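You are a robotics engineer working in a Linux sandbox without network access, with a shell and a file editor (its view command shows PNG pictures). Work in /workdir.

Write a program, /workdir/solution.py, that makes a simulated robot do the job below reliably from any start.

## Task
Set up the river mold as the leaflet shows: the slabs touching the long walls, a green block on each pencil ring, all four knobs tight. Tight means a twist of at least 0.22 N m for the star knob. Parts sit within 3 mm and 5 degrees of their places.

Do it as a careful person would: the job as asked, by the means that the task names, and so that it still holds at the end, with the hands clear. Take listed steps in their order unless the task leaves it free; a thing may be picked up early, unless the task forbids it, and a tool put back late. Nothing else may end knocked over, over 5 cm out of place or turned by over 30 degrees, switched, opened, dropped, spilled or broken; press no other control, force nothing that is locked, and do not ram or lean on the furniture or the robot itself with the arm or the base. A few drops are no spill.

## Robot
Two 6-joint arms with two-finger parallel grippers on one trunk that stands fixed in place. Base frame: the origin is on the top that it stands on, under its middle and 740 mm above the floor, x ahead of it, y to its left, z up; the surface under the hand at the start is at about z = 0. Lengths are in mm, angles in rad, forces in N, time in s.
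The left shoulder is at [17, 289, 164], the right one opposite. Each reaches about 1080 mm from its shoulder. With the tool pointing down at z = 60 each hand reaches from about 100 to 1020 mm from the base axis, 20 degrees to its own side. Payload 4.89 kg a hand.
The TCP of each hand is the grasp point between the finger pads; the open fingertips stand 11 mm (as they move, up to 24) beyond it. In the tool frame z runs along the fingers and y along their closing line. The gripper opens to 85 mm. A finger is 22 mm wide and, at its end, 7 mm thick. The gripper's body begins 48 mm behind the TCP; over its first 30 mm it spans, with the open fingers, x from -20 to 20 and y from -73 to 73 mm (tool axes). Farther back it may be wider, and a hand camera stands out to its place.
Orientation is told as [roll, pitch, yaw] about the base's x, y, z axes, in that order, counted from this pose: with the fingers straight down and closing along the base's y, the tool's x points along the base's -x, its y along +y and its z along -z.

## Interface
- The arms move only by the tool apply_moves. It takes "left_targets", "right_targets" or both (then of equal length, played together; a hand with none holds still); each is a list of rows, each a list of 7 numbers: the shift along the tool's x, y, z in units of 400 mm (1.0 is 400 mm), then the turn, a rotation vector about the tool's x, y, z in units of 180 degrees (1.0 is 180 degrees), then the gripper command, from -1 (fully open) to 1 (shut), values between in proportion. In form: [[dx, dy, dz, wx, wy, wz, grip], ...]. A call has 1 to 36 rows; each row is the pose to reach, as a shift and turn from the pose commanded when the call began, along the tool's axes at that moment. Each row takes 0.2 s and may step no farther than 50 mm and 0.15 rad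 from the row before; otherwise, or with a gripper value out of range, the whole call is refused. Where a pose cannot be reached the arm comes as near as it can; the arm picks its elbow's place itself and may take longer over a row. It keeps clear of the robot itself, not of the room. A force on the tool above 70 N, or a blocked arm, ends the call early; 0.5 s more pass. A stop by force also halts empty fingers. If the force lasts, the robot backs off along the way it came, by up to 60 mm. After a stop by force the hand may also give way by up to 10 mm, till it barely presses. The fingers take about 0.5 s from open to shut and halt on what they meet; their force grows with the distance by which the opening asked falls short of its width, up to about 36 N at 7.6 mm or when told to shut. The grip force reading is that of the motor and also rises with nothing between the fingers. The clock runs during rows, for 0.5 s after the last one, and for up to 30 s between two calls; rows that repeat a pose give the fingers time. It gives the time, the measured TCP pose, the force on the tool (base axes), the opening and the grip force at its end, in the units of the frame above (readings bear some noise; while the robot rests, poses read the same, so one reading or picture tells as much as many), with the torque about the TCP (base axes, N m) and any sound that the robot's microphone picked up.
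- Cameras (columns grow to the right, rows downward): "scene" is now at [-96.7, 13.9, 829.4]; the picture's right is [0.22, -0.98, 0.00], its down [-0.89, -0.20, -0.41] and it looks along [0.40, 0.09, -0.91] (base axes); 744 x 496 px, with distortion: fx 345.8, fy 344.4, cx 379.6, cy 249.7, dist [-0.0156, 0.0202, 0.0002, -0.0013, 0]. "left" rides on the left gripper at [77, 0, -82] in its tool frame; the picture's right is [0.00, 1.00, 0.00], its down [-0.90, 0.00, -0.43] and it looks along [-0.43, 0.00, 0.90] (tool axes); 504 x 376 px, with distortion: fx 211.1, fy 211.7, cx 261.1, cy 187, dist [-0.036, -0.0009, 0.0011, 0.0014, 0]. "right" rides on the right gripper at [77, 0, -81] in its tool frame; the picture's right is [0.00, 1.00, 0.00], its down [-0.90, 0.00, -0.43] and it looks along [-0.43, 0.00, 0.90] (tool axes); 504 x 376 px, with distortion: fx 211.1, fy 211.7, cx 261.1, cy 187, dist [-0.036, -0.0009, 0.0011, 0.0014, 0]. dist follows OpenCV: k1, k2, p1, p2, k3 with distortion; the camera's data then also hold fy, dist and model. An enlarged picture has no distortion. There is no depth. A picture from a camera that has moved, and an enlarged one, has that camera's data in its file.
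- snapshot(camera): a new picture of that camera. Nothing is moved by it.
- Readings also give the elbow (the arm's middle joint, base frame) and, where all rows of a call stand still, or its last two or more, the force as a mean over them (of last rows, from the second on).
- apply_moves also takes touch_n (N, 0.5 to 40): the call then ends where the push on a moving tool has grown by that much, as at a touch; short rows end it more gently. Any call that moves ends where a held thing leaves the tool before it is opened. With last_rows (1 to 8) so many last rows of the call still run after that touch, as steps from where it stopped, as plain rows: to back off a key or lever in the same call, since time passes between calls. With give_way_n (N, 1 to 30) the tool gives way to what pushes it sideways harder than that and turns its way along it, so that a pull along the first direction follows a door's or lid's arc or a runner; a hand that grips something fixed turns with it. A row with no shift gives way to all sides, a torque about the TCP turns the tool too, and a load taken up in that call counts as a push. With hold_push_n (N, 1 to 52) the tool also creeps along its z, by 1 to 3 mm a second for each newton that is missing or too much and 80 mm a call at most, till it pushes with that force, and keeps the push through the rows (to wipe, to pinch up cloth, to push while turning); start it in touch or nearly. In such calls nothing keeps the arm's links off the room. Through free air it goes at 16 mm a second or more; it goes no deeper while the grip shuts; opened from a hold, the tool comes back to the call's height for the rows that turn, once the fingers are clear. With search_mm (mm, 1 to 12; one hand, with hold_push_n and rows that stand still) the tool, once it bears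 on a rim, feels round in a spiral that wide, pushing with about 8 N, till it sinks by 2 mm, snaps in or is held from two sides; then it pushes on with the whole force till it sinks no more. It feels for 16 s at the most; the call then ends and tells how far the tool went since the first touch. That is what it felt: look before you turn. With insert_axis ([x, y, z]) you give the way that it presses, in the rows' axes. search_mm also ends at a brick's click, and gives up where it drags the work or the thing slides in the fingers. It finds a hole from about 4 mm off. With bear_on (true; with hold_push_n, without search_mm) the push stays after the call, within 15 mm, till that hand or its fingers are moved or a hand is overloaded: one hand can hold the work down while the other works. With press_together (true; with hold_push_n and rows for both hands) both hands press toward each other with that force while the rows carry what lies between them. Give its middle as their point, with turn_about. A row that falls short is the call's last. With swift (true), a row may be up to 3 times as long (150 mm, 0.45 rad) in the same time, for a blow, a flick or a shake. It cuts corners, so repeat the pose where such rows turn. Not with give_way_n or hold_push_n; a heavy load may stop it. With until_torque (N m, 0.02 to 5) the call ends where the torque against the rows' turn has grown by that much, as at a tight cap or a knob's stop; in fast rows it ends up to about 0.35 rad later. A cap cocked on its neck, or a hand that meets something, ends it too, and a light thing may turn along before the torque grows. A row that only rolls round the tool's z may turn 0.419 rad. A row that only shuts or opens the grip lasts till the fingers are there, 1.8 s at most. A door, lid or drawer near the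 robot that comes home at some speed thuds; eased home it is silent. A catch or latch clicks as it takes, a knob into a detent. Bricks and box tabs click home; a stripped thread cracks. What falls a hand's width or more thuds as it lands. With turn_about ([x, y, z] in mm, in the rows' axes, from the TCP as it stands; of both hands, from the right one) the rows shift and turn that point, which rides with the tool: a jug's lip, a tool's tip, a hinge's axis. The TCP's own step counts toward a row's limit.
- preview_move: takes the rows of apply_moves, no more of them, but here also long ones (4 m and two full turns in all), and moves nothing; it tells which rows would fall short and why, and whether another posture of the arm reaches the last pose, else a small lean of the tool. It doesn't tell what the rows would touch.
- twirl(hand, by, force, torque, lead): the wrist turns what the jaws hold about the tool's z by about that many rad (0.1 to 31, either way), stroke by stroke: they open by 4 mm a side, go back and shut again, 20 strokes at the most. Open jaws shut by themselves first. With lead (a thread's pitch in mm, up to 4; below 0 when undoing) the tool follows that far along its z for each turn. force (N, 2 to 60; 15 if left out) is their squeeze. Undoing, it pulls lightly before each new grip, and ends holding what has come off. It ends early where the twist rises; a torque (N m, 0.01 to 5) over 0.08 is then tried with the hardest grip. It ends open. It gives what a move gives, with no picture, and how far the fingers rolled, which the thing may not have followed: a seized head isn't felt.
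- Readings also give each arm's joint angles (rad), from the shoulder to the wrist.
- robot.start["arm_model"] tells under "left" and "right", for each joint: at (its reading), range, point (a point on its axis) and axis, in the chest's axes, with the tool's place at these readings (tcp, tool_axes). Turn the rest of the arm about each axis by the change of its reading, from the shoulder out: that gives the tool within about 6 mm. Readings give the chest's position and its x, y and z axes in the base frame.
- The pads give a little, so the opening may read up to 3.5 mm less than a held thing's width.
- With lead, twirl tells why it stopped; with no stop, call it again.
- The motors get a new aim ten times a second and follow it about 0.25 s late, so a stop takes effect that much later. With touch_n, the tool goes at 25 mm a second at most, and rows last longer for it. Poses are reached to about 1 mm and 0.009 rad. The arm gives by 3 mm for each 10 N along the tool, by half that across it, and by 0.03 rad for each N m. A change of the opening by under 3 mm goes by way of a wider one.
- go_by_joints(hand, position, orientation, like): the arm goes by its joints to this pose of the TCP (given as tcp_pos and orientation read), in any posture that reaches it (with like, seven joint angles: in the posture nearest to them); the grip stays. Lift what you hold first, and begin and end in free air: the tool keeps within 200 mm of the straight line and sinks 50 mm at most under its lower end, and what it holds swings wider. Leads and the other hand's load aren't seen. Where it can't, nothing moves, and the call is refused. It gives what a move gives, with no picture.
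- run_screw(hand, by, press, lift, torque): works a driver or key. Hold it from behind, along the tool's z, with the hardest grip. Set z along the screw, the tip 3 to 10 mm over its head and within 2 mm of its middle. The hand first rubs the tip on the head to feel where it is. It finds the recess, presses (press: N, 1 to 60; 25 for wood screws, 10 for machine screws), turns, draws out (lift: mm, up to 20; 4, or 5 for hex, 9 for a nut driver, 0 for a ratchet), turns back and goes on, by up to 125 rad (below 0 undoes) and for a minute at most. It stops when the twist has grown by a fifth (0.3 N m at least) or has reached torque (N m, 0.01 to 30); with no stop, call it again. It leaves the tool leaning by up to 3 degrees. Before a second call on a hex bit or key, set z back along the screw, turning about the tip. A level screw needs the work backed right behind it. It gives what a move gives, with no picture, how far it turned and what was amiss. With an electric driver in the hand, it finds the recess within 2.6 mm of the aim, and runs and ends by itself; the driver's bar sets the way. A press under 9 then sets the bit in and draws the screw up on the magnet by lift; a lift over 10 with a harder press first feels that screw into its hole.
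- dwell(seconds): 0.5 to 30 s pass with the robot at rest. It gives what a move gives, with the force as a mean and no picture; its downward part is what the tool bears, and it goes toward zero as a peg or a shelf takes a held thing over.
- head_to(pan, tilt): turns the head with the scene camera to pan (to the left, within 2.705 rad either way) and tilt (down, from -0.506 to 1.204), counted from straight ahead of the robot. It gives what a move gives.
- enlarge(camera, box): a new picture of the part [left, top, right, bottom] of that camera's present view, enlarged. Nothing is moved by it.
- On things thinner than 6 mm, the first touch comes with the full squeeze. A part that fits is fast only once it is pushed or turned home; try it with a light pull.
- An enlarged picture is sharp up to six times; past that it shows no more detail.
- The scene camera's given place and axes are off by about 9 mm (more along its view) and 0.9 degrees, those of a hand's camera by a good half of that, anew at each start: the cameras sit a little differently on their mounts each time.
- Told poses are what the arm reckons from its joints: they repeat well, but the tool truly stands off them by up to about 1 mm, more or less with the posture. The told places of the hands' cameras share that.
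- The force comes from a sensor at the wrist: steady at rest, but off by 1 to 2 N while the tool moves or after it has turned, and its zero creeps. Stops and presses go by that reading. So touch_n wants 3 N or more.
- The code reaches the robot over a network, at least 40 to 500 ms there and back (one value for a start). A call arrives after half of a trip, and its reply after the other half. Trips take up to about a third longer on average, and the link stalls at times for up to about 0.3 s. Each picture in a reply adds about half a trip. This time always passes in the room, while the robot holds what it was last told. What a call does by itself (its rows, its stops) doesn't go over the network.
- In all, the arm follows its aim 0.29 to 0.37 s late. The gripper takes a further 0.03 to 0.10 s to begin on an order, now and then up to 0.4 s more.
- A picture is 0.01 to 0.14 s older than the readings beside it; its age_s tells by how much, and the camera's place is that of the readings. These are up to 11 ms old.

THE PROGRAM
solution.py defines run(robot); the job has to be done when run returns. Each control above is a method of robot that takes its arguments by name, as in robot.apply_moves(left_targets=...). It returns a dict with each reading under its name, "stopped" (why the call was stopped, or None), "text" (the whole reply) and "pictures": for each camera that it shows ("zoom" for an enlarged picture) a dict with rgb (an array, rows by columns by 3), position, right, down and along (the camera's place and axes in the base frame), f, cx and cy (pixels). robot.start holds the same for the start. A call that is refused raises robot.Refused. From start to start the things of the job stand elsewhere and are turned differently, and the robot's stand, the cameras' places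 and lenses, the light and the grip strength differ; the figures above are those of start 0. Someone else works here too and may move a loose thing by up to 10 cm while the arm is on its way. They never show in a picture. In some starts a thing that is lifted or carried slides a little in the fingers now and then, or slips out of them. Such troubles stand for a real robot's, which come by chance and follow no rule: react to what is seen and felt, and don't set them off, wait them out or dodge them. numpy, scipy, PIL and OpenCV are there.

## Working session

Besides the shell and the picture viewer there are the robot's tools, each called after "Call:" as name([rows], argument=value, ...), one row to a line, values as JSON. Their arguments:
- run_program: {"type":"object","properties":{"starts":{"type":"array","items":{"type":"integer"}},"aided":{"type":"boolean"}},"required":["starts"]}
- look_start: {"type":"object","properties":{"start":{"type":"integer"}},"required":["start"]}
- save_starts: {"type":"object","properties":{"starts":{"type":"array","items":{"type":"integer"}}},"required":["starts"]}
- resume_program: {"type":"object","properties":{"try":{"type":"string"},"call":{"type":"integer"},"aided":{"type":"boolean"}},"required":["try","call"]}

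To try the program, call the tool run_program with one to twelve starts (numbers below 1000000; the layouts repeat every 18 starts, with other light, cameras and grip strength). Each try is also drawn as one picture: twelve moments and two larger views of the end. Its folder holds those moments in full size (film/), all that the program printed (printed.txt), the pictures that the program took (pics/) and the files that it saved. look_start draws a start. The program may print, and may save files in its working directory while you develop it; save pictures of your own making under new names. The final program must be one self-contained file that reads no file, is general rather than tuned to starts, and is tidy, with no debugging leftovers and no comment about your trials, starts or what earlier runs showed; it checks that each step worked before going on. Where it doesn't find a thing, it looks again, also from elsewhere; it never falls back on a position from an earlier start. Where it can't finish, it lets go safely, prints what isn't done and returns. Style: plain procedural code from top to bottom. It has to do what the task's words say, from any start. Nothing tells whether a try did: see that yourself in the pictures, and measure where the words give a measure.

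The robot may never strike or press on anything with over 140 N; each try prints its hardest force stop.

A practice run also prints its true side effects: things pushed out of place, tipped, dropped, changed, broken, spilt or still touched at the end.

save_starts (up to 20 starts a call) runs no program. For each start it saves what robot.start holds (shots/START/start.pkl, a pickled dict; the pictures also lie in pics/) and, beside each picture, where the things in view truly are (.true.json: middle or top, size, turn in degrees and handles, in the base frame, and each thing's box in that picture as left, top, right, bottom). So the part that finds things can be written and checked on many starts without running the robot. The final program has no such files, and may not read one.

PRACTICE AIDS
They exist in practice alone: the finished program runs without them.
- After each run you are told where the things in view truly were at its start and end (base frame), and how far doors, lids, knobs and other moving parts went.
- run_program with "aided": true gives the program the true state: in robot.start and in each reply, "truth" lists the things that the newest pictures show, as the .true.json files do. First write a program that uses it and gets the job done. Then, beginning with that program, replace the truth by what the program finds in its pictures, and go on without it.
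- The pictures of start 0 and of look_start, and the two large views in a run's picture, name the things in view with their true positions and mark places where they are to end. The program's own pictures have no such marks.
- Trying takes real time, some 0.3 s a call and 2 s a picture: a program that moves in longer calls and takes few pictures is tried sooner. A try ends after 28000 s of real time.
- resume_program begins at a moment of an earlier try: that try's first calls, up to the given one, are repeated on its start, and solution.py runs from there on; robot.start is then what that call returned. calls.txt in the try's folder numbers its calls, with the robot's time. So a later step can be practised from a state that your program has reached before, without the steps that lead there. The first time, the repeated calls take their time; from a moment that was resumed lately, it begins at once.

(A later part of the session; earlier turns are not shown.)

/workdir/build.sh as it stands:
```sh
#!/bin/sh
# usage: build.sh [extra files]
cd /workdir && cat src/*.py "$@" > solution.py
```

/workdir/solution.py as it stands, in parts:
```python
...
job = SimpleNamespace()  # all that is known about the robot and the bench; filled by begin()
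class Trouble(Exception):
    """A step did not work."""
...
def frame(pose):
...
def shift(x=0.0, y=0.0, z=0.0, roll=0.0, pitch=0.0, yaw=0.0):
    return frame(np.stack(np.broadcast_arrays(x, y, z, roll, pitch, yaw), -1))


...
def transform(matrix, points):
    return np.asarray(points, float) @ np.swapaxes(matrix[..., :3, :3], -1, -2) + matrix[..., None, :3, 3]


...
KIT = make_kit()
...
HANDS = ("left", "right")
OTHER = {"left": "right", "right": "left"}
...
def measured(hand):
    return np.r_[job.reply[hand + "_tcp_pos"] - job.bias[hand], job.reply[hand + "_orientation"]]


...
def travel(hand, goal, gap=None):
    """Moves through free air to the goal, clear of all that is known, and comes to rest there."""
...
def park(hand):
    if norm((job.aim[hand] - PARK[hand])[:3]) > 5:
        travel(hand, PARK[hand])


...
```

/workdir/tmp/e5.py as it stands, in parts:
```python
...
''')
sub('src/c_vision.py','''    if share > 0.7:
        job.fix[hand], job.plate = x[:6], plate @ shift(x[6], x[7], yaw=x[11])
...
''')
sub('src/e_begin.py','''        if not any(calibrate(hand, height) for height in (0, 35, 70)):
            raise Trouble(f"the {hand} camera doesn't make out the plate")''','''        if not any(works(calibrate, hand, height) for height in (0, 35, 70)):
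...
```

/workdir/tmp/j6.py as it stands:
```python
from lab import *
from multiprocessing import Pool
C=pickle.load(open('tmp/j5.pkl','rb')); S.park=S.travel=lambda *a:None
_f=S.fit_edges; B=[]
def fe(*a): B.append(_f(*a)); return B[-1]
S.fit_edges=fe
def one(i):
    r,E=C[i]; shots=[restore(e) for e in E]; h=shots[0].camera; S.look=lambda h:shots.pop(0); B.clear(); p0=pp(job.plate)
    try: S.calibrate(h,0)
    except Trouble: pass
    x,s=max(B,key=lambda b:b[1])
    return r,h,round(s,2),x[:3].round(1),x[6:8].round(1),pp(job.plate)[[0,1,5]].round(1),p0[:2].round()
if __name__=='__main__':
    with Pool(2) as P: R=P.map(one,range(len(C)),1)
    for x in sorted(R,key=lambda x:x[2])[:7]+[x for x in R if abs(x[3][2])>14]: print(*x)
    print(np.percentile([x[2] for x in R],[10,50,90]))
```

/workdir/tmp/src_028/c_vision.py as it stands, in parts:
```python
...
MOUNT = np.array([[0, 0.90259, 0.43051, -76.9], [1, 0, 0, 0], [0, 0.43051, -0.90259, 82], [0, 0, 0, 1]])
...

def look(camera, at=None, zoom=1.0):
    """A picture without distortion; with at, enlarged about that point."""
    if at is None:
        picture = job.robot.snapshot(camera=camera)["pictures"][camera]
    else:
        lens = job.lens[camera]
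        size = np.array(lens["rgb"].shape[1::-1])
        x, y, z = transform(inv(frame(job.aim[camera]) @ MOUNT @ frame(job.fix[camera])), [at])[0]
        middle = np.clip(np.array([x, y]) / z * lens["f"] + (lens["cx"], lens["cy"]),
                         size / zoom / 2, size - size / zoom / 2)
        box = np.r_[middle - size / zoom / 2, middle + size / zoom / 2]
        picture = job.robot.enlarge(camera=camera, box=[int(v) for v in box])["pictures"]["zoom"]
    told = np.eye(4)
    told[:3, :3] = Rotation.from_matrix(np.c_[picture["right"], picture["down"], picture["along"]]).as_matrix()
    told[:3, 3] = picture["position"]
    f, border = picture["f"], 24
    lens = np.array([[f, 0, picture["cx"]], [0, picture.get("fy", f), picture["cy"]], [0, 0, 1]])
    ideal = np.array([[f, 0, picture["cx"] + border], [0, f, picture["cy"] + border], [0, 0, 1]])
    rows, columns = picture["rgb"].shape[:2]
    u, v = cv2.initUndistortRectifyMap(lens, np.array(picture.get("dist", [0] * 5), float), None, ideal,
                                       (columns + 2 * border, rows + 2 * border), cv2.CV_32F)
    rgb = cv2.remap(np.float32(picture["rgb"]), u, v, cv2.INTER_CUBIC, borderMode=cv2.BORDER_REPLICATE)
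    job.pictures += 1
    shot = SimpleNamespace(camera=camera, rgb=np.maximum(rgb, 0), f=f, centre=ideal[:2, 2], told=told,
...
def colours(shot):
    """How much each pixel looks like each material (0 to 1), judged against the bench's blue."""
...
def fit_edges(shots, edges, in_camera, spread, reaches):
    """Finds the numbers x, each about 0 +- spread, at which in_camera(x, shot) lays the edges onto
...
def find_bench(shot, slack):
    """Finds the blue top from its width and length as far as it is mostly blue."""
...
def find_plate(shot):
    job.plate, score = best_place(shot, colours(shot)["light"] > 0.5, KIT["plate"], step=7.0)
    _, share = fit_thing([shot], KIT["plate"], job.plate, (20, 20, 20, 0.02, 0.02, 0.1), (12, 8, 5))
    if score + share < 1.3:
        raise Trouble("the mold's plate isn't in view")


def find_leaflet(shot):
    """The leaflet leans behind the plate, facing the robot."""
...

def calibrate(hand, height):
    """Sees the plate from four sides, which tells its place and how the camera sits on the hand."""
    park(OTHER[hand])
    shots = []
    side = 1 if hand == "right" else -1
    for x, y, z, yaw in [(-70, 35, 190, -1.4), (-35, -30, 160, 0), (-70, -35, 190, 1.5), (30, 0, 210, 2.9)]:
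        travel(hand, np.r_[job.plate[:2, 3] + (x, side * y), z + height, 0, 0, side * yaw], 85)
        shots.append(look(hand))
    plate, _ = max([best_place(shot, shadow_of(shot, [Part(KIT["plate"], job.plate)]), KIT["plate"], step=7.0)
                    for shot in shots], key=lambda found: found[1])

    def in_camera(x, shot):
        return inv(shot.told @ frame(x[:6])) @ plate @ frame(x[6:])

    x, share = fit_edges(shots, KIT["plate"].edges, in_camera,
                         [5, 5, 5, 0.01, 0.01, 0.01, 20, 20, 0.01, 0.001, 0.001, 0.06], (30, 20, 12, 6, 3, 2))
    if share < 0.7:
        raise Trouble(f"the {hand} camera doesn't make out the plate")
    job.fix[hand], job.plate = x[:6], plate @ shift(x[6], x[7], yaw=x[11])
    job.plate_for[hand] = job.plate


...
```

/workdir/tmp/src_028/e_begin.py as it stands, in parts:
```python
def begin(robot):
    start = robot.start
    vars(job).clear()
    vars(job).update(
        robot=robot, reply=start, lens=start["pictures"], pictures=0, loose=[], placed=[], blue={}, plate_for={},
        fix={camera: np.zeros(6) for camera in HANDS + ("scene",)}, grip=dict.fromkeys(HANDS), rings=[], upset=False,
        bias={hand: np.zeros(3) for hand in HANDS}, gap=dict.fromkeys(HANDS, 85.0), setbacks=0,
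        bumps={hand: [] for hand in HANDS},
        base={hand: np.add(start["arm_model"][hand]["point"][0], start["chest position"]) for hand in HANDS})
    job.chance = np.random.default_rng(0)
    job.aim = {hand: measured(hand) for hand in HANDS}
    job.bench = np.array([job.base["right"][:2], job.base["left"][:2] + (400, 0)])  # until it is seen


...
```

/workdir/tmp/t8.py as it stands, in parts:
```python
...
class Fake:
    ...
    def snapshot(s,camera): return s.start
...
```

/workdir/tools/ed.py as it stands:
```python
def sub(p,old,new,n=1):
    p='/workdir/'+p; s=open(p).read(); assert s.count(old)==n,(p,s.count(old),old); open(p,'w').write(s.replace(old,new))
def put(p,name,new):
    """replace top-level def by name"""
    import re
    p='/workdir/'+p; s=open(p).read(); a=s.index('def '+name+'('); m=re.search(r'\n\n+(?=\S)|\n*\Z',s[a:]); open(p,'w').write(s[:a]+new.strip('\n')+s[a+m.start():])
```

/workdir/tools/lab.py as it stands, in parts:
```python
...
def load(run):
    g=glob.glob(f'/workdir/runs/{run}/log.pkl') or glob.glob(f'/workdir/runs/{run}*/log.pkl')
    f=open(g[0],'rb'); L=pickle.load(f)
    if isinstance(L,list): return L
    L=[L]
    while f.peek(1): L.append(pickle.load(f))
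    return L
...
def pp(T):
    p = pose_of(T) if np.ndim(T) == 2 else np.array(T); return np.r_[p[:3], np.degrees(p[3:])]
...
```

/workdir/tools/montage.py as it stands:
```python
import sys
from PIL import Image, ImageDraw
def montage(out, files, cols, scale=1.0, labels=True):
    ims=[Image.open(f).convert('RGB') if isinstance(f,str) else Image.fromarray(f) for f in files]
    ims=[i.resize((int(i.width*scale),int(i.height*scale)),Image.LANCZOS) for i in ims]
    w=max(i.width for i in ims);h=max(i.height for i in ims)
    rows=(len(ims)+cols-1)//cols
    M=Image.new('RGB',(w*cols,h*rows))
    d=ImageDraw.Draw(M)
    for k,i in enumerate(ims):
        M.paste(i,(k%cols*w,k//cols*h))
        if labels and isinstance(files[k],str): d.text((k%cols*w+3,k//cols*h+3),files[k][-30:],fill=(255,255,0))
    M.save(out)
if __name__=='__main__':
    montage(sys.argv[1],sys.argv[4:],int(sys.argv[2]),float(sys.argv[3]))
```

```bash
cd /workdir && cat > tmp/i8.py <<'EOF'
from ed import *
put('src/c_vision.py','calibrate','''
def calibrate(hand, height):
    """Sees the plate from four sides, which tells its place and how the camera sits on the hand."""
    park(OTHER[hand])
    shots, fits, side = [], [], 1 if hand == "right" else -1
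    for x, y, z, yaw in [(-70, 35, 190, -1.4), (-35, -30, 160, 0), (-70, -35, 190, 1.5), (30, 0, 210, 2.9)]:
        travel(hand, np.r_[job.plate[:2, 3] + (x, side * y), z + height, 0, 0, side * yaw], 85)
        shots.append(look(hand))
    for plate in job.plate @ shift([0, 18, 0, -18, 0], [0, 0, 18, 0, -18]):
        x, share = fit_edges(shots, KIT["plate"].edges,
                             lambda x, shot: inv(shot.told @ frame(x[:6])) @ plate @ frame(x[6:]),
                             [5, 5, 8, 0.01, 0.01, 0.01, 20, 20, 0.01, 0.001, 0.001, 0.06], (30, 20, 12, 6, 3, 2))
        fits.append((share, x[:6], plate @ shift(x[6], x[7], yaw=x[11])))
    share, fix, plate = max(fits, key=lambda fit: fit[0])
    if share < 0.8:
        raise Trouble(f"the {hand} camera doesn't make out the plate")
    job.fix[hand], job.plate, job.plate_for[hand] = fix, plate, plate
''')
sub('src/c_vision.py','''def look(camera, at=None, zoom=1.0):
    """A picture without distortion; with at, enlarged about that point."""
    if at is None:
        picture = job.robot.snapshot(camera=camera)["pictures"][camera]
    else:
        lens = job.lens[camera]
        size = np.array(lens["rgb"].shape[1::-1])
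        x, y, z = transform(inv(frame(job.aim[camera]) @ MOUNT @ frame(job.fix[camera])), [at])[0]
        middle = np.clip(np.array([x, y]) / z * lens["f"] + (lens["cx"], lens["cy"]),
                         size / zoom / 2, size - size / zoom / 2)
        box = np.r_[middle - size / zoom / 2, middle + size / zoom / 2]
        picture = job.robot.enlarge(camera=camera, box=[int(v) for v in box])["pictures"]["zoom"]
    told = np.eye(4)
    told[:3, :3] = Rotation.from_matrix(np.c_[picture["right"], picture["down"], picture["along"]]).as_matrix()
    told[:3, 3] = picture["position"]
    f, border''','''def told_frame(picture):
    told = shift(*picture["position"])
    told[:3, :3] = Rotation.from_matrix(np.c_[picture["right"], picture["down"], picture["along"]]).as_matrix()
    return told


def mount_offset(hand, picture):
    """How far from MOUNT a hand's camera is said to sit, where that is more than the readings' error."""
    offset = (inv(frame(job.aim[hand]) @ MOUNT) @ told_frame(picture))[:3, 3]
    return shift(*offset * (abs(offset) > (2.5, 2.5, 1.5)))


def look(camera):
    """A new picture, without distortion."""
    picture = job.robot.snapshot(camera=camera)["pictures"][camera]
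    told = told_frame(picture) @ inv(job.mount_offset.get(camera, np.eye(4)))
    f, border''')
sub('src/e_begin.py','''lens=start["pictures"], ''','')
sub('src/e_begin.py','''    job.aim = {hand: measured(hand) for hand in HANDS}
''','''    job.aim = {hand: measured(hand) for hand in HANDS}
    job.mount_offset = {hand: mount_offset(hand, start["pictures"][hand]) for hand in HANDS}
''')
EOF
./py tmp/i8.py && ./build.sh && grep -n 'job.lens' solution.py; sed -i 's/^    print(np.percentile.*/&; P=np.array([x[5] for x in R]); P[:,1]=(P[:,1]-15)%50; print(P.mean(0),P.std(0),abs(P-P.mean(0)).max(0))/' tmp/j6.py; time ./py tmp/j6.py; cat > tmp/j8.py <<'EOF'
from lab import *
for f in sorted(glob.glob('shots/*/start.pkl')):
    st=pickle.load(open(f,'rb')); begin(SimpleNamespace(start=st))
    for h in HANDS:
        if job.mount_offset[h][:3,3].any(): print(f,h,job.mount_offset[h][:3,3])
EOF
./py tmp/j8.py
```

```text
019_start46 right 0.94 [ 8.7  3.1 -2.5] [ 29.3 -26.7] [368.6  90.6  89.8] [342.  79.]
019_start14 right 0.96 [  1.1  -3.6 -14.5] [-16.6  -4.7] [367.9  39.7  90. ] [345.  56.]
025_start75 right 0.97 [ 1.2 -0.4  1.8] [ -0.3 -19.3] [367.2  89.1  90.1] [348.  90.]
027_start87 right 0.97 [ 6.4 -0.4  0.2] [-19.   -9.3] [368.5  90.1  89.8] [359. 109.]
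019_start17 right 0.98 [-0.  -2.   3.7] [  8.4 -22.3] [368.2  90.6  90.2] [346.  82.]
019_start36 right 0.98 [ -5.1  -2.  -10.2] [  2.2 -17. ] [367.   89.4  90. ] [350.  87.]
020_start107 right 0.98 [-7.   0.3 -4.6] [ 1.9 -9.8] [368.8  91.   90. ] [359.  89.]
019_start14 right 0.96 [  1.1  -3.6 -14.5] [-16.6  -4.7] [367.9  39.7  90. ] [345.  56.]
020_start114 right 0.99 [ 3.4  2.9 17.5] [-0.9  3.9] [367.1  90.1  90. ] [371.  91.]
025_start71 left 0.99 [-4.2 -2.4 16.9] [2.3 1.3] [368.4  91.4  89.9] [370.  89.]
028_start110 right 0.99 [  1.1   2.2 -19. ] [ 1.4 14.1] [367.   90.8  89.9] [381.  89.]
028_start110 right 0.99 [  0.4   2.6 -19. ] [ 1.5 14.1] [366.9  90.9  90.3] [381.  89.]
028_start110 right 0.99 [  1.4   3.  -18.7] [ 1.4 14.2] [366.9  90.8  89.8] [381.  89.]
[0.98 0.99 0.99]
[367.76  25.13  90.01] [0.7  0.63 0.12] [1.96 1.63 0.31]
shots/110/start.pkl right [ 0.   -0.    6.46]
shots/14/start.pkl right [-0.  0.  2.]
real	0m23.284s
user	0m43.601s
sys	0m0.826s
```

Call:
save_starts(starts=[5000,5001,5002,5003,5004,5005,5006,5007,5008,5009,5010,5011,5012,5013,5014,5015,5016,5017,5018,5019])

```text
shots/5000: start.pkl, pics/000_scene.true.json, pics/000_right.true.json, pics/000_left.true.json
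shots/5001: start.pkl, pics/000_scene.true.json, pics/000_right.true.json, pics/000_left.true.json
shots/5002: start.pkl, pics/000_scene.true.json, pics/000_right.true.json, pics/000_left.true.json
shots/5003: start.pkl, pics/000_scene.true.json, pics/000_right.true.json, pics/000_left.true.json
shots/5004: start.pkl, pics/000_scene.true.json, pics/000_right.true.json, pics/000_left.true.json
shots/5005: start.pkl, pics/000_scene.true.json, pics/000_right.true.json, pics/000_left.true.json
shots/5006: start.pkl, pics/000_scene.true.json, pics/000_right.true.json, pics/000_left.true.json
shots/5007: start.pkl, pics/000_scene.true.json, pics/000_right.true.json, pics/000_left.true.json
shots/5008: start.pkl, pics/000_scene.true.json, pics/000_right.true.json, pics/000_left.true.json
shots/5009: start.pkl, pics/000_scene.true.json, pics/000_right.true.json, pics/000_left.true.json
shots/5010: start.pkl, pics/000_scene.true.json, pics/000_right.true.json, pics/000_left.true.json
shots/5011: start.pkl, pics/000_scene.true.json, pics/000_right.true.json, pics/000_left.true.json
shots/5012: start.pkl, pics/000_scene.true.json, pics/000_right.true.json, pics/000_left.true.json
shots/5013: start.pkl, pics/000_scene.true.json, pics/000_right.true.json, pics/000_left.true.json
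shots/5014: start.pkl, pics/000_scene.true.json, pics/000_right.true.json, pics/000_left.true.json
shots/5015: start.pkl, pics/000_scene.true.json, pics/000_right.true.json, pics/000_left.true.json
shots/5016: start.pkl, pics/000_scene.true.json, pics/000_right.true.json, pics/000_left.true.json
shots/5017: start.pkl, pics/000_scene.true.json, pics/000_right.true.json, pics/000_left.true.json
shots/5018: start.pkl, pics/000_scene.true.json, pics/000_right.true.json, pics/000_left.true.json
shots/5019: start.pkl, pics/000_scene.true.json, pics/000_right.true.json, pics/000_left.true.json
```

Call:
save_starts(starts=[70020,70021,70022,70023,70024,70025,70026,70027,70028,70029,900030,900031,900032,900033,900034,900035,900036,900037,900038,900039])

```text
shots/70020: start.pkl, pics/000_scene.true.json, pics/000_right.true.json, pics/000_left.true.json
shots/70021: start.pkl, pics/000_scene.true.json, pics/000_right.true.json, pics/000_left.true.json
shots/70022: start.pkl, pics/000_scene.true.json, pics/000_right.true.json, pics/000_left.true.json
shots/70023: start.pkl, pics/000_scene.true.json, pics/000_right.true.json, pics/000_left.true.json
shots/70024: start.pkl, pics/000_scene.true.json, pics/000_right.true.json, pics/000_left.true.json
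shots/70025: start.pkl, pics/000_scene.true.json, pics/000_right.true.json, pics/000_left.true.json
shots/70026: start.pkl, pics/000_scene.true.json, pics/000_right.true.json, pics/000_left.true.json
shots/70027: start.pkl, pics/000_scene.true.json, pics/000_right.true.json, pics/000_left.true.json
shots/70028: start.pkl, pics/000_scene.true.json, pics/000_right.true.json, pics/000_left.true.json
shots/70029: start.pkl, pics/000_scene.true.json, pics/000_right.true.json, pics/000_left.true.json
shots/900030: start.pkl, pics/000_scene.true.json, pics/000_right.true.json, pics/000_left.true.json
shots/900031: start.pkl, pics/000_scene.true.json, pics/000_right.true.json, pics/000_left.true.json
shots/900032: start.pkl, pics/000_scene.true.json, pics/000_right.true.json, pics/000_left.true.json
shots/900033: start.pkl, pics/000_scene.true.json, pics/000_right.true.json, pics/000_left.true.json
shots/900034: start.pkl, pics/000_scene.true.json, pics/000_right.true.json, pics/000_left.true.json
shots/900035: start.pkl, pics/000_scene.true.json, pics/000_right.true.json, pics/000_left.true.json
shots/900036: start.pkl, pics/000_scene.true.json, pics/000_right.true.json, pics/000_left.true.json
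shots/900037: start.pkl, pics/000_scene.true.json, pics/000_right.true.json, pics/000_left.true.json
shots/900038: start.pkl, pics/000_scene.true.json, pics/000_right.true.json, pics/000_left.true.json
shots/900039: start.pkl, pics/000_scene.true.json, pics/000_right.true.json, pics/000_left.true.json
```

```bash
cd /workdir; ./py tmp/j8.py; cat > tmp/j9.py <<'EOF'
from lab import *
X=[];ims=[]
for f in sorted(glob.glob('shots/*/start.pkl'),key=lambda f:int(f.split('/')[1])):
    st=pickle.load(open(f,'rb')); n=f.split('/')[1]
    class R: start=st; Refused=KeyError; snapshot=staticmethod(lambda camera:st)
    begin(R); s=look('scene'); row=[]
    try:
        find_bench(s,70); find_plate(s); find_leaflet(s)
    except Trouble as t: print(n,t); continue
    for h in HANDS: colours(look(h))
    X.append(np.r_[int(n),job.base['left'],job.base['right'],[st['pictures'][c]['f'] for c in ('scene','left','right')],job.bench[0],pp(job.plate)[[0,1,5]],np.exp(job.blue['scene']),np.exp(job.blue['right'])])
X=np.array(X); print(len(X)); print(X.min(0).round()); print(np.median(X,0).round()); print(X.max(0).round()); print(X[X.argmin(0),0][-6:],X[X.argmax(0),0][-6:])
EOF
./py tmp/j9.py
```

```text
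shots/110/start.pkl right [ 0.   -0.    6.46]
shots/14/start.pkl right [-0.  0.  2.]
70021 the bench isn't in full view
70029 the bench isn't in full view
900030 the bench isn't in full view
56
[   0.   60.  420.  164.   60. -420.  164.  278.  211.  211.  -68. -574.  345.   28.   88.   79.   92.  111.   88.  105.  126.]
[5008.   60.  420.  164.   60. -420.  164.  344.  211.  211.  -50. -507.  365.   92.   91.  105.  122.  138.  122.  142.  161.]
[900039.     60.    420.    164.     60.   -420.    164.    393.    211.    211.    -26.   -500.    393.    116.     93.    134.    151.    182.    194.    219.    243.]
[ 70023.  70023.  70023. 900038. 900038. 900038.] [   8. 5014. 5014. 5017. 5017. 5017.]
```

```bash
cd /workdir && sed -i 's/^X=np.array(X); print(len(X)).*/X=np.array(X); print(X[np.argsort(X[:,11])[:3]][:,[0,7,10,11]], X[np.argsort(X[:,7])[[0,1,-2,-1]]][:,[0,7]])/' tmp/j9.py && ./py tmp/j9.py; ./build.sh && awk 'length>120' solution.py; python -m pyflakes solution.py 2>&1 | head; ./build.sh tools/dev.py && python -c "import solution" && cp -r src tmp/src_029
```

```text
70021 the bench isn't in full view
70029 the bench isn't in full view
900030 the bench isn't in full view
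[[  5000.     325.9    -54.    -574. ]
 [  5018.     375.8    -50.    -552. ]
 [900032.     278.9    -52.    -550. ]] [[ 110.   277.8]
 [5013.   278.3]
 [  16.   391.8]
 [   4.   392.6]]
python3.13: No module named pyflakes
```

Call:
run_program(starts=[110,70021,70029,900030,70023,900038,5014,5017,5000,900032], aided=true)

```text
start 110: the program ran to its end; ended at 1965 s after 651 calls; force stops 0; side effects: none; picture: runs/032_start110/film.png
truly, at the start (base frame, mm): walnut slab middle [159.0, 273.0, 10.0], turned 17.0 degrees; long wall middle [425.0, 615.0, 22.0], turned 172.0 degrees; short wall middle [386.0, -98.0, 22.0], turned 79.0 degrees; clamp bar middle [552.0, -253.0, 7.0], turned -76.0 degrees; walnut slab middle [362.0, 393.0, 10.0], turned -1.0 degrees; long wall middle [514.0, 469.0, 22.0], turned 4.0 degrees; short wall middle [345.0, -186.0, 22.0], turned -103.0 degrees; clamp bar middle [348.0, -332.0, 7.0], turned -87.0 degrees; hold-down block middle [195.0, -25.0, 12.0], turned 63.0 degrees; hold-down block middle [231.0, 32.0, 12.0], turned 47.0 degrees; hold-down block middle [226.0, 93.0, 12.0], turned -164.0 degrees; hold-down block middle [492.0, -377.0, 12.0], turned -171.0 degrees; star knob middle [181.0, -94.0, 10.0], turned -148.0 degrees; star knob middle [398.0, -437.0, 10.0], turned 106.0 degrees; star knob middle [305.0, -262.0, 10.0], turned -56.0 degrees; star knob middle [151.0, -224.0, 10.0], turned -119.0 degrees
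truly, at the end (base frame, mm): walnut slab middle [324.0, 89.0, 28.0], turned 90.0 degrees; long wall middle [282.0, 90.0, 40.0], turned 90.0 degrees; short wall middle [369.0, -46.0, 40.0], turned 90.0 degrees; clamp bar middle [368.0, 20.0, 69.0], turned -90.0 degrees; walnut slab middle [412.0, 92.0, 28.0], turned -90.0 degrees; long wall middle [454.0, 90.0, 40.0], turned -90.0 degrees; short wall middle [369.0, 227.0, 40.0], turned -90.0 degrees; clamp bar middle [367.0, 160.0, 69.0], turned -90.0 degrees; hold-down block middle [422.0, 161.0, 50.0], turned 56.0 degrees; hold-down block middle [422.0, 22.0, 50.0], turned -154.0 degrees; hold-down block middle [314.0, 19.0, 50.0], turned -162.0 degrees; star knob middle [453.0, 160.0, 85.0], turned -164.0 degrees; star knob middle [453.0, 20.0, 85.0], turned 38.0 degrees; star knob middle [283.0, 160.0, 85.0], turned -96.0 degrees; star knob middle [283.0, 20.0, 85.0], turned 139.0 degrees; address label middle [306.0, 832.0, 75.0], turned -90.0 degrees
real 3129 cpu 182 pictures 227 MB 476
The mold is set up.
Setback: the fingers shut to 0.0 mm, which isn't the slab's width
Setback: the fingers shut to 0.0 mm, which isn't the slab's width
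Setback: the fingers shut to 0.0 mm, which isn't the slab's width
Setback: the fingers shut to 0.0 mm, which isn't the slab's width
Setback: the fingers shut to 0.0 mm, which isn't the slab's width
Setback: the

start 70021: the program ran to its end; ended at 1461 s after 419 calls; force stops 0; side effects: none; picture: runs/032_start70021/film.png
truly, at the start (base frame, mm): walnut slab middle [392.0, 317.0, 10.0], turned 180.0 degrees; short wall middle [366.0, -126.0, 22.0], turned -73.0 degrees; clamp bar middle [431.0, -441.0, 7.0], turned -86.0 degrees; walnut slab middle [336.0, 419.0, 10.0], turned -4.0 degrees; long wall middle [517.0, 507.0, 22.0], turned 173.0 degrees; short wall middle [202.0, -66.0, 22.0], turned -33.0 degrees; clamp bar middle [508.0, -351.0, 7.0], turned -111.0 degrees; hold-down block middle [279.0, -225.0, 12.0], turned -48.0 degrees; hold-down block middle [489.0, -176.0, 12.0], turned -33.0 degrees; hold-down block middle [222.0, 178.0, 12.0], turned -109.0 degrees; hold-down block middle [424.0, -194.0, 12.0], turned -179.0 degrees; star knob middle [84.0, -122.0, 10.0], turned -38.0 degrees; star knob middle [178.0, -272.0, 10.0], turned -122.0 degrees; star knob middle [289.0, -359.0, 10.0], turned -89.0 degrees; star knob middle [564.0, -182.0, 10.0], turned 22.0 degrees; leaflet middle [646.0, 82.0, 133.0], turned -91.0 degrees
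truly, at the end (base frame, mm): walnut slab middle [412.0, 92.0, 28.0], turned -90.0 degrees; long wall middle [282.0, 90.0, 40.0], turned 90.0 degrees; short wall middle [368.0, 227.0, 40.0], turned -90.0 degrees; clamp bar middle [368.0, 21.0, 69.0], turned -90.0 degrees; walnut slab middle [324.0, 89.0, 28.0], turned 90.0 degrees; long wall middle [454.0, 91.0, 40.0], turned -90.0 degrees; short wall middle [368.0, -46.0, 40.0], turned -90.0 degrees; clamp bar middle [368.0, 160.0, 69.0], turned -90.0 degrees; hold-down block middle [314.0, 19.0, 50.0], turned -40.0 degrees; hold-down block middle [422.0, 23.0, 50.0], turned -33.0 degrees; hold-down block middle [421.0, 162.0, 50.0], turned -117.0 degrees; hold-down block middle [313.0, 159.0, 50.0], turned -171.0 degrees; star knob middle [283.0, 20.0, 85.0], turned -44.0 degrees; star knob middle [453.0, 20.0, 85.0], turned 138.0 degrees; star knob middle [283.0, 160.0, 85.0], turned -107.0 degrees; star knob middle [453.0, 160.0, 85.0], turned 72.0 degrees
real 2407 cpu 58 pictures 145 MB 331
The mold is set up.
Setback: the right hand stopped on its way: stopped in row 9 (right hand): the held thing left the tool; the commanded pose is now the measured one

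start 70029: the program ran to its end; ended at 1382 s after 423 calls; force stops 0; side effects: none; picture: runs/032_start70029/film.png
truly, at the start (base frame, mm): walnut slab middle [366.0, 307.0, 10.0], turned 1.0 degrees; long wall middle [374.0, 502.0, 22.0], turned -8.0 degrees; short wall middle [411.0, -149.0, 22.0], turned 86.0 degrees; clamp bar middle [498.0, -269.0, 7.0], turned -87.0 degrees; walnut slab middle [340.0, 419.0, 10.0], turned 2.0 degrees; long wall middle [267.0, 620.0, 22.0], turned -8.0 degrees; short wall middle [368.0, -430.0, 22.0], turned 162.0 degrees; clamp bar middle [453.0, -327.0, 7.0], turned -90.0 degrees; hold-down block middle [197.0, 13.0, 12.0], turned -36.0 degrees; hold-down block middle [309.0, -312.0, 12.0], turned -4.0 degrees; hold-down block middle [240.0, -206.0, 12.0], turned -26.0 degrees; hold-down block middle [53.0, -278.0, 12.0], turned -58.0 degrees; star knob middle [369.0, -208.0, 10.0], turned 151.0 degrees; star knob middle [479.0, -458.0, 10.0], turned -164.0 degrees; star knob middle [304.0, -210.0, 10.0], turned 162.0 degrees; star knob middle [533.0, -145.0, 10.0], turned 56.0 degrees
truly, at the end (base frame, mm): walnut slab middle [412.0, 92.0, 28.0], turned -90.0 degrees; long wall middle [454.0, 91.0, 40.0], turned -90.0 degrees; short wall middle [368.0, 227.0, 40.0], turned 90.0 degrees; clamp bar middle [368.0, 20.0, 69.0], turned -90.0 degrees; walnut slab middle [324.0, 89.0, 28.0], turned 90.0 degrees; long wall middle [282.0, 90.0, 40.0], turned 90.0 degrees; short wall middle [368.0, -46.0, 40.0], turned 90.0 degrees; clamp bar middle [368.0, 161.0, 69.0], turned -90.0 degrees; hold-down block middle [422.0, 23.0, 50.0], turned -8.0 degrees; hold-down block middle [314.0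, 19.0, 50.0], turned -18.0 degrees; star knob middle [283.0, 20.0, 85.0], turned 110.0 degrees; star knob middle [453.0, 20.0, 85.0], turned 108.0 degrees; star knob middle [283.0, 160.0, 85.0], turned 140.0 degrees; star knob middle [453.0, 160.0, 85.0], turned 40.0 degrees; address label middle [306.0, 832.0, 75.0], turned -90.0 degrees; label feeder middle [349.0, 832.0, 38.0], turned -90.0 degrees
real 2342 cpu 61 pictures 143 MB 289
The mold is set up.
Setback: the block doesn't go in
Setback: the slab isn't where it was

start 900030: the program ran to its end; ended at 1310 s after 399 calls; force stops 0; side effects: none; picture: runs/032_start900030/film.png
truly, at the start (base frame, mm): walnut slab middle [237.0, 313.0, 10.0], turned 177.0 degrees; long wall middle [429.0, 497.0, 22.0], turned 0.0 degrees; short wall middle [430.0, -142.0, 22.0], turned -69.0 degrees; clamp bar middle [417.0, -275.0, 7.0], turned -97.0 degrees; walnut slab middle [347.0, 410.0, 10.0], turned 4.0 degrees; long wall middle [358.0, 573.0, 22.0], turned 173.0 degrees; short wall middle [525.0, -216.0, 22.0], turned -83.0 degrees; clamp bar middle [485.0, -405.0, 7.0], turned 108.0 degrees; hold-down block middle [160.0, 48.0, 12.0], turned -47.0 degrees; hold-down block middle [171.0, -253.0, 12.0], turned 135.0 degrees; hold-down block middle [314.0, -142.0, 12.0], turned -69.0 degrees; hold-down block middle [261.0, -308.0, 12.0], turned -175.0 degrees; star knob middle [250.0, -431.0, 10.0], turned 53.0 degrees; star knob middle [45.0, -133.0, 10.0], turned -174.0 degrees; star knob middle [152.0, -160.0, 10.0], turned -143.0 degrees; star knob middle [21.0, -224.0, 10.0], turned -37.0 degrees
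truly, at the end (base frame, mm): walnut slab middle [324.0, 89.0, 28.0], turned 90.0 degrees; long wall middle [454.0, 90.0, 40.0], turned -90.0 degrees; short wall middle [368.0, -46.0, 40.0], turned -90.0 degrees; clamp bar middle [368.0, 161.0, 69.0], turned -90.0 degrees; walnut slab middle [412.0, 92.0, 28.0], turned -90.0 degrees; long wall middle [282.0, 90.0, 40.0], turned 90.0 degrees; short wall middle [368.0, 227.0, 40.0], turned -90.0 degrees; clamp bar middle [368.0, 21.0, 69.0], turned 90.0 degrees; hold-down block middle [315.0, 20.0, 50.0], turned -34.0 degrees; hold-down block middle [313.0, 159.0, 50.0], turned -69.0 degrees; hold-down block middle [422.0, 22.0, 50.0], turned -175.0 degrees; star knob middle [453.0, 160.0, 85.0], turned -12.0 degrees; star knob middle [283.0, 20.0, 85.0], turned 110.0 degrees; star knob middle [283.0, 160.0, 85.0], turned -164.0 degrees; star knob middle [453.0, 20.0, 85.0], turned -121.0 degrees; leaflet middle [647.0, 208.0, 133.0], turned -91.0 degrees
real 2220 cpu 52 pictures 133 MB 241
The mold is set up.
Setback: the slab has slid in the fingers

start 70023: the program ran to its end; ended at 1561 s after 411 calls; force stops 0; side effects: none; picture: runs/032_start70023/film.png
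truly, at the start (base frame, mm): walnut slab middle [373.0, 310.0, 10.0], turned 0.0 degrees; long wall middle [457.0, 506.0, 22.0], turned 9.0 degrees; short wall middle [436.0, -133.0, 22.0], turned -86.0 degrees; clamp bar middle [471.0, -272.0, 7.0], turned -87.0 degrees; walnut slab middle [327.0, 404.0, 10.0], turned -172.0 degrees; long wall middle [380.0, 580.0, 22.0], turned -2.0 degrees; short wall middle [461.0, -203.0, 22.0], turned -104.0 degrees; clamp bar middle [178.0, -315.0, 7.0], turned 84.0 degrees; hold-down block middle [499.0, 38.0, 12.0], turned -69.0 degrees; hold-down block middle [113.0, -142.0, 12.0], turned -19.0 degrees; hold-down block middle [223.0, -118.0, 12.0], turned -67.0 degrees; star knob middle [401.0, -407.0, 10.0], turned 149.0 degrees; star knob middle [328.0, -222.0, 10.0], turned -169.0 degrees; star knob middle [579.0, -338.0, 10.0], turned 78.0 degrees; star knob middle [165.0, -56.0, 10.0], turned 44.0 degrees; leaflet middle [638.0, 102.0, 133.0], turned -92.0 degrees
truly, at the end (base frame, mm): walnut slab middle [412.0, 92.0, 28.0], turned -90.0 degrees; long wall middle [282.0, 90.0, 40.0], turned 90.0 degrees; short wall middle [368.0, 227.0, 40.0], turned -90.0 degrees; clamp bar middle [368.0, 161.0, 69.0], turned -90.0 degrees; walnut slab middle [324.0, 89.0, 28.0], turned 90.0 degrees; long wall middle [454.0, 90.0, 40.0], turned -90.0 degrees; short wall middle [369.0, -46.0, 40.0], turned -90.0 degrees; clamp bar middle [368.0, 21.0, 69.0], turned 90.0 degrees; hold-down block middle [422.0, 22.0, 50.0], turned 132.0 degrees; hold-down block middle [315.0, 159.0, 50.0], turned -64.0 degrees; hold-down block middle [422.0, 162.0, 50.0], turned 56.0 degrees; hold-down block middle [315.0, 19.0, 50.0],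 turned -56.0 degrees; star knob middle [453.0, 20.0, 85.0], turned 79.0 degrees; star knob middle [283.0, 160.0, 85.0], turned 163.0 degrees; star knob middle [283.0, 20.0, 85.0], turned 62.0 degrees; star knob middle [453.0, 160.0, 85.0], turned 15.0 degrees
real 2512 cpu 68 pictures 141 MB 271
The mold is set up.
Setback: the block isn't where it was

start 900038: the program ran to its end; ended at 4493 s after 1701 calls; force stops 0; side effects: none; picture: runs/032_start900038/film.png
truly, at the start (base frame, mm): walnut slab middle [159.0, 273.0, 10.0], turned 17.0 degrees; long wall middle [425.0, 615.0, 22.0], turned 172.0 degrees; short wall middle [386.0, -98.0, 22.0], turned 79.0 degrees; clamp bar middle [552.0, -253.0, 7.0], turned -76.0 degrees; walnut slab middle [362.0, 393.0, 10.0], turned -1.0 degrees; long wall middle [514.0, 469.0, 22.0], turned 4.0 degrees; short wall middle [345.0, -186.0, 22.0], turned -103.0 degrees; clamp bar middle [348.0, -332.0, 7.0], turned -87.0 degrees; hold-down block middle [195.0, -25.0, 12.0], turned 63.0 degrees; hold-down block middle [231.0, 32.0, 12.0], turned 47.0 degrees; hold-down block middle [226.0, 93.0, 12.0], turned -164.0 degrees; hold-down block middle [492.0, -377.0, 12.0], turned -171.0 degrees; star knob middle [181.0, -94.0, 10.0], turned -148.0 degrees; star knob middle [398.0, -437.0, 10.0], turned 106.0 degrees; star knob middle [305.0, -262.0, 10.0], turned -56.0 degrees; star knob middle [151.0, -224.0, 10.0], turned -119.0 degrees
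truly, at the end (base frame, mm): walnut slab middle [159.0, 273.0, 10.0], turned 17.0 degrees; long wall middle [283.0, 90.0, 40.0], turned 90.0 degrees; short wall middle [368.0, -46.0, 40.0], turned 90.0 degrees; clamp bar middle [552.0, -253.0, 7.0], turned -76.0 degrees; walnut slab middle [362.0, 393.0, 10.0], turned -1.0 degrees; long wall middle [453.0, 90.0, 40.0], turned -90.0 degrees; short wall middle [369.0, 226.0, 40.0], turned -90.0 degrees; clamp bar middle [348.0, -332.0, 7.0], turned -87.0 degrees; hold-down block middle [195.0, -25.0, 12.0], turned 63.0 degrees; hold-down block middle [231.0, 32.0, 12.0], turned 47.0 degrees; hold-down block middle [226.0, 93.0, 12.0], turned -164.0 degrees; hold-down block middle [492.0, -377.0, 12.0], turned -171.0 degrees; star knob middle [181.0, -94.0, 10.0], turned -148.0 degrees; star knob middle [398.0, -437.0, 10.0], turned 106.0 degrees; star knob middle [305.0, -262.0, 10.0], turned -56.0 degrees; star knob middle [151.0, -224.0, 10.0], turned -119.0 degrees
real 6931 cpu 1708 pictures 949 MB 408
Not in place: short wall, slab, slab, block, block, block, block, bar, bar, knob, knob, knob, knob
Setback: no short wall is to be found
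Setback: no short wall is to be found
Setback: no short wall is to be found
Setback: no short wall is to be found
Setback: a short wall was hemmed in
Setback: no short wall is to be found
Setback: a short wall was hemmed in

start 5014: the program ran to its end; ended at 1432 s after 392 calls; force stops 0; side effects: none; picture: runs/032_start5014/film.png
truly, at the start (base frame, mm): walnut slab middle [358.0, 307.0, 10.0], turned 0.0 degrees; long wall middle [483.0, 477.0, 22.0], turned 2.0 degrees; short wall middle [161.0, 77.0, 22.0], turned 13.0 degrees; clamp bar middle [454.0, -275.0, 7.0], turned 91.0 degrees; walnut slab middle [350.0, 396.0, 10.0], turned -5.0 degrees; long wall middle [329.0, 604.0, 22.0], turned -151.0 degrees; short wall middle [520.0, -172.0, 22.0], turned -113.0 degrees; clamp bar middle [538.0, -386.0, 7.0], turned -125.0 degrees; hold-down block middle [536.0, -91.0, 12.0], turned 109.0 degrees; hold-down block middle [143.0, -292.0, 12.0], turned -86.0 degrees; hold-down block middle [310.0, -381.0, 12.0], turned 94.0 degrees; hold-down block middle [244.0, -319.0, 12.0], turned -85.0 degrees; star knob middle [47.0, -220.0, 10.0], turned 41.0 degrees; star knob middle [185.0, -87.0, 10.0], turned -74.0 degrees; star knob middle [390.0, -140.0, 10.0], turned -178.0 degrees; star knob middle [266.0, -202.0, 10.0], turned -152.0 degrees
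truly, at the end (base frame, mm): walnut slab middle [412.0, 92.0, 28.0], turned -90.0 degrees; long wall middle [454.0, 90.0, 40.0], turned -90.0 degrees; short wall middle [369.0, -46.0, 40.0], turned 90.0 degrees; clamp bar middle [368.0, 161.0, 69.0], turned 90.0 degrees; walnut slab middle [324.0, 89.0, 28.0], turned 90.0 degrees; long wall middle [282.0, 90.0, 40.0], turned 90.0 degrees; short wall middle [369.0, 226.0, 40.0], turned -90.0 degrees; clamp bar middle [369.0, 20.0, 69.0], turned -90.0 degrees; hold-down block middle [422.0, 22.0, 50.0], turned -156.0 degrees; hold-down block middle [314.0, 159.0, 50.0], turned 38.0 degrees; hold-down block middle [314.0, 20.0, 50.0], turned -113.0 degrees; star knob middle [453.0, 20.0, 85.0], turned 166.0 degrees; star knob middle [283.0, 20.0, 85.0], turned -95.0 degrees; star knob middle [453.0, 160.0, 85.0], turned 106.0 degrees; star knob middle [283.0, 160.0, 85.0], turned -165.0 degrees; address label middle [306.0, 832.0, 75.0], turned -90.0 degrees
real 2443 cpu 47 pictures 130 MB 245
The mold is set up.

start 5017: the program ran to its end; ended at 1408 s after 422 calls; force stops 0; side effects: none; picture: runs/032_start5017/film.png
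truly, at the start (base frame, mm): walnut slab middle [345.0, 314.0, 10.0], turned 4.0 degrees; long wall middle [342.0, 480.0, 22.0], turned 2.0 degrees; short wall middle [473.0, -424.0, 22.0], turned -103.0 degrees; clamp bar middle [384.0, -273.0, 7.0], turned 76.0 degrees; walnut slab middle [422.0, 411.0, 10.0], turned 2.0 degrees; long wall middle [323.0, 601.0, 22.0], turned -6.0 degrees; short wall middle [427.0, -114.0, 22.0], turned 114.0 degrees; clamp bar middle [367.0, -355.0, 7.0], turned 94.0 degrees; hold-down block middle [142.0, -66.0, 12.0], turned -42.0 degrees; hold-down block middle [145.0, 2.0, 12.0], turned 51.0 degrees; hold-down block middle [474.0, -192.0, 12.0], turned 144.0 degrees; hold-down block middle [273.0, -183.0, 12.0], turned -77.0 degrees; star knob middle [96.0, -264.0, 10.0], turned -29.0 degrees; star knob middle [238.0, -111.0, 10.0], turned -66.0 degrees; star knob middle [176.0, -176.0, 10.0], turned 42.0 degrees; star knob middle [320.0, -430.0, 10.0], turned 7.0 degrees
truly, at the end (base frame, mm): walnut slab middle [324.0, 89.0, 28.0], turned 90.0 degrees; long wall middle [454.0, 90.0, 40.0], turned -90.0 degrees; short wall middle [369.0, -46.0, 40.0], turned -90.0 degrees; clamp bar middle [368.0, 20.0, 69.0], turned 90.0 degrees; walnut slab middle [412.0, 92.0, 28.0], turned -90.0 degrees; long wall middle [282.0, 90.0, 40.0], turned 90.0 degrees; short wall middle [369.0, 227.0, 40.0], turned 90.0 degrees; clamp bar middle [368.0, 161.0, 69.0], turned 90.0 degrees; hold-down block middle [422.0, 22.0, 50.0], turned 95.0 degrees; hold-down block middle [314.0, 19.0, 50.0], turned 145.0 degrees; hold-down block middle [314.0, 159.0, 50.0], turned -62.0 degrees; star knob middle [453.0, 20.0, 85.0], turned -143.0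 degrees; star knob middle [453.0, 160.0, 85.0], turned -118.0 degrees; star knob middle [283.0, 160.0, 85.0], turned 5.0 degrees; star knob middle [283.0, 20.0, 85.0], turned -101.0 degrees; address label middle [306.0, 832.0, 75.0], turned -90.0 degrees
real 2373 cpu 62 pictures 147 MB 284
The mold is set up.

start 5000: the program ran to its end; ended at 1381 s after 391 calls; force stops 0; side effects: none; picture: runs/032_start5000/film.png
truly, at the start (base frame, mm): walnut slab middle [370.0, 259.0, 10.0], turned -1.0 degrees; long wall middle [369.0, 426.0, 22.0], turned 0.0 degrees; short wall middle [440.0, -172.0, 22.0], turned -96.0 degrees; clamp bar middle [426.0, -314.0, 7.0], turned -90.0 degrees; walnut slab middle [333.0, 356.0, 10.0], turned -1.0 degrees; long wall middle [367.0, 565.0, 22.0], turned 142.0 degrees; short wall middle [453.0, -240.0, 22.0], turned -112.0 degrees; clamp bar middle [637.0, -378.0, 7.0], turned 7.0 degrees; hold-down block middle [189.0, -41.0, 12.0], turned -63.0 degrees; hold-down block middle [383.0, -425.0, 12.0], turned -45.0 degrees; hold-down block middle [133.0, -97.0, 12.0], turned 33.0 degrees; hold-down block middle [259.0, -154.0, 12.0], turned -3.0 degrees; star knob middle [155.0, -353.0, 10.0], turned -7.0 degrees; star knob middle [178.0, -195.0, 10.0], turned 177.0 degrees; star knob middle [445.0, -414.0, 10.0], turned 54.0 degrees; star knob middle [261.0, -319.0, 10.0], turned 68.0 degrees
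truly, at the end (base frame, mm): walnut slab middle [412.0, 42.0, 28.0], turned -90.0 degrees; long wall middle [454.0, 40.0, 40.0], turned -90.0 degrees; short wall middle [369.0, 177.0, 40.0], turned -90.0 degrees; clamp bar middle [368.0, 111.0, 69.0], turned -90.0 degrees; walnut slab middle [324.0, 39.0, 28.0], turned 90.0 degrees; long wall middle [282.0, 40.0, 40.0], turned 90.0 degrees; short wall middle [368.0, -96.0, 40.0], turned -90.0 degrees; clamp bar middle [369.0, -29.0, 69.0], turned 90.0 degrees; hold-down block middle [315.0, -31.0, 50.0], turned -67.0 degrees; hold-down block middle [421.0, -28.0, 50.0], turned -46.0 degrees; hold-down block middle [421.0, 112.0, 50.0], turned -51.0 degrees; star knob middle [453.0, -30.0, 85.0], turned -121.0 degrees; star knob middle [283.0, -30.0, 85.0], turned 140.0 degrees; star knob middle [283.0, 110.0, 85.0], turned 43.0 degrees; star knob middle [453.0, 110.0, 85.0], turned 8.0 degrees; address label middle [306.0, 782.0, 75.0], turned -90.0 degrees
real 2392 cpu 61 pictures 130 MB 279
The mold is set up.
Setback: the slab isn't where it was

start 900032: the program ran to its end; ended at 1257 s after 397 calls; force stops 0; side effects: none; picture: runs/032_start900032/film.png
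truly, at the start (base frame, mm): walnut slab middle [370.0, 259.0, 10.0], turned -1.0 degrees; long wall middle [369.0, 426.0, 22.0], turned 0.0 degrees; short wall middle [440.0, -172.0, 22.0], turned -96.0 degrees; clamp bar middle [426.0, -314.0, 7.0], turned -90.0 degrees; walnut slab middle [333.0, 356.0, 10.0], turned -1.0 degrees; long wall middle [367.0, 565.0, 22.0], turned 142.0 degrees; short wall middle [453.0, -240.0, 22.0], turned -112.0 degrees; clamp bar middle [637.0, -378.0, 7.0], turned 7.0 degrees; hold-down block middle [189.0, -41.0, 12.0], turned -63.0 degrees; hold-down block middle [383.0, -425.0, 12.0], turned -45.0 degrees; hold-down block middle [133.0, -97.0, 12.0], turned 33.0 degrees; hold-down block middle [259.0, -154.0, 12.0], turned -3.0 degrees; star knob middle [155.0, -353.0, 10.0], turned -7.0 degrees; star knob middle [178.0, -195.0, 10.0], turned 177.0 degrees; star knob middle [445.0, -414.0, 10.0], turned 54.0 degrees; star knob middle [261.0, -319.0, 10.0], turned 68.0 degrees
truly, at the end (base frame, mm): walnut slab middle [412.0, 42.0, 28.0], turned -90.0 degrees; long wall middle [454.0, 40.0, 40.0], turned -90.0 degrees; short wall middle [369.0, 177.0, 40.0], turned -90.0 degrees; clamp bar middle [368.0, 110.0, 69.0], turned -90.0 degrees; walnut slab middle [324.0, 39.0, 28.0], turned 90.0 degrees; long wall middle [282.0, 40.0, 40.0], turned 90.0 degrees; short wall middle [369.0, -96.0, 40.0], turned -90.0 degrees; clamp bar middle [368.0, -29.0, 69.0], turned 90.0 degrees; hold-down block middle [423.0, -28.0, 50.0], turned -64.0 degrees; hold-down block middle [315.0, -31.0, 50.0], turned -47.0 degrees; hold-down block middle [422.0, 111.0, 50.0], turned -47.0 degrees; star knob middle [453.0, -30.0, 85.0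], turned -121.0 degrees; star knob middle [283.0, -30.0, 85.0], turned 142.0 degrees; star knob middle [283.0, 110.0, 85.0], turned 43.0 degrees; star knob middle [453.0, 110.0, 85.0], turned 6.0 degrees; address label middle [306.0, 782.0, 75.0], turned -90.0 degrees
real 2261 cpu 47 pictures 135 MB 241
The mold is set up.
```

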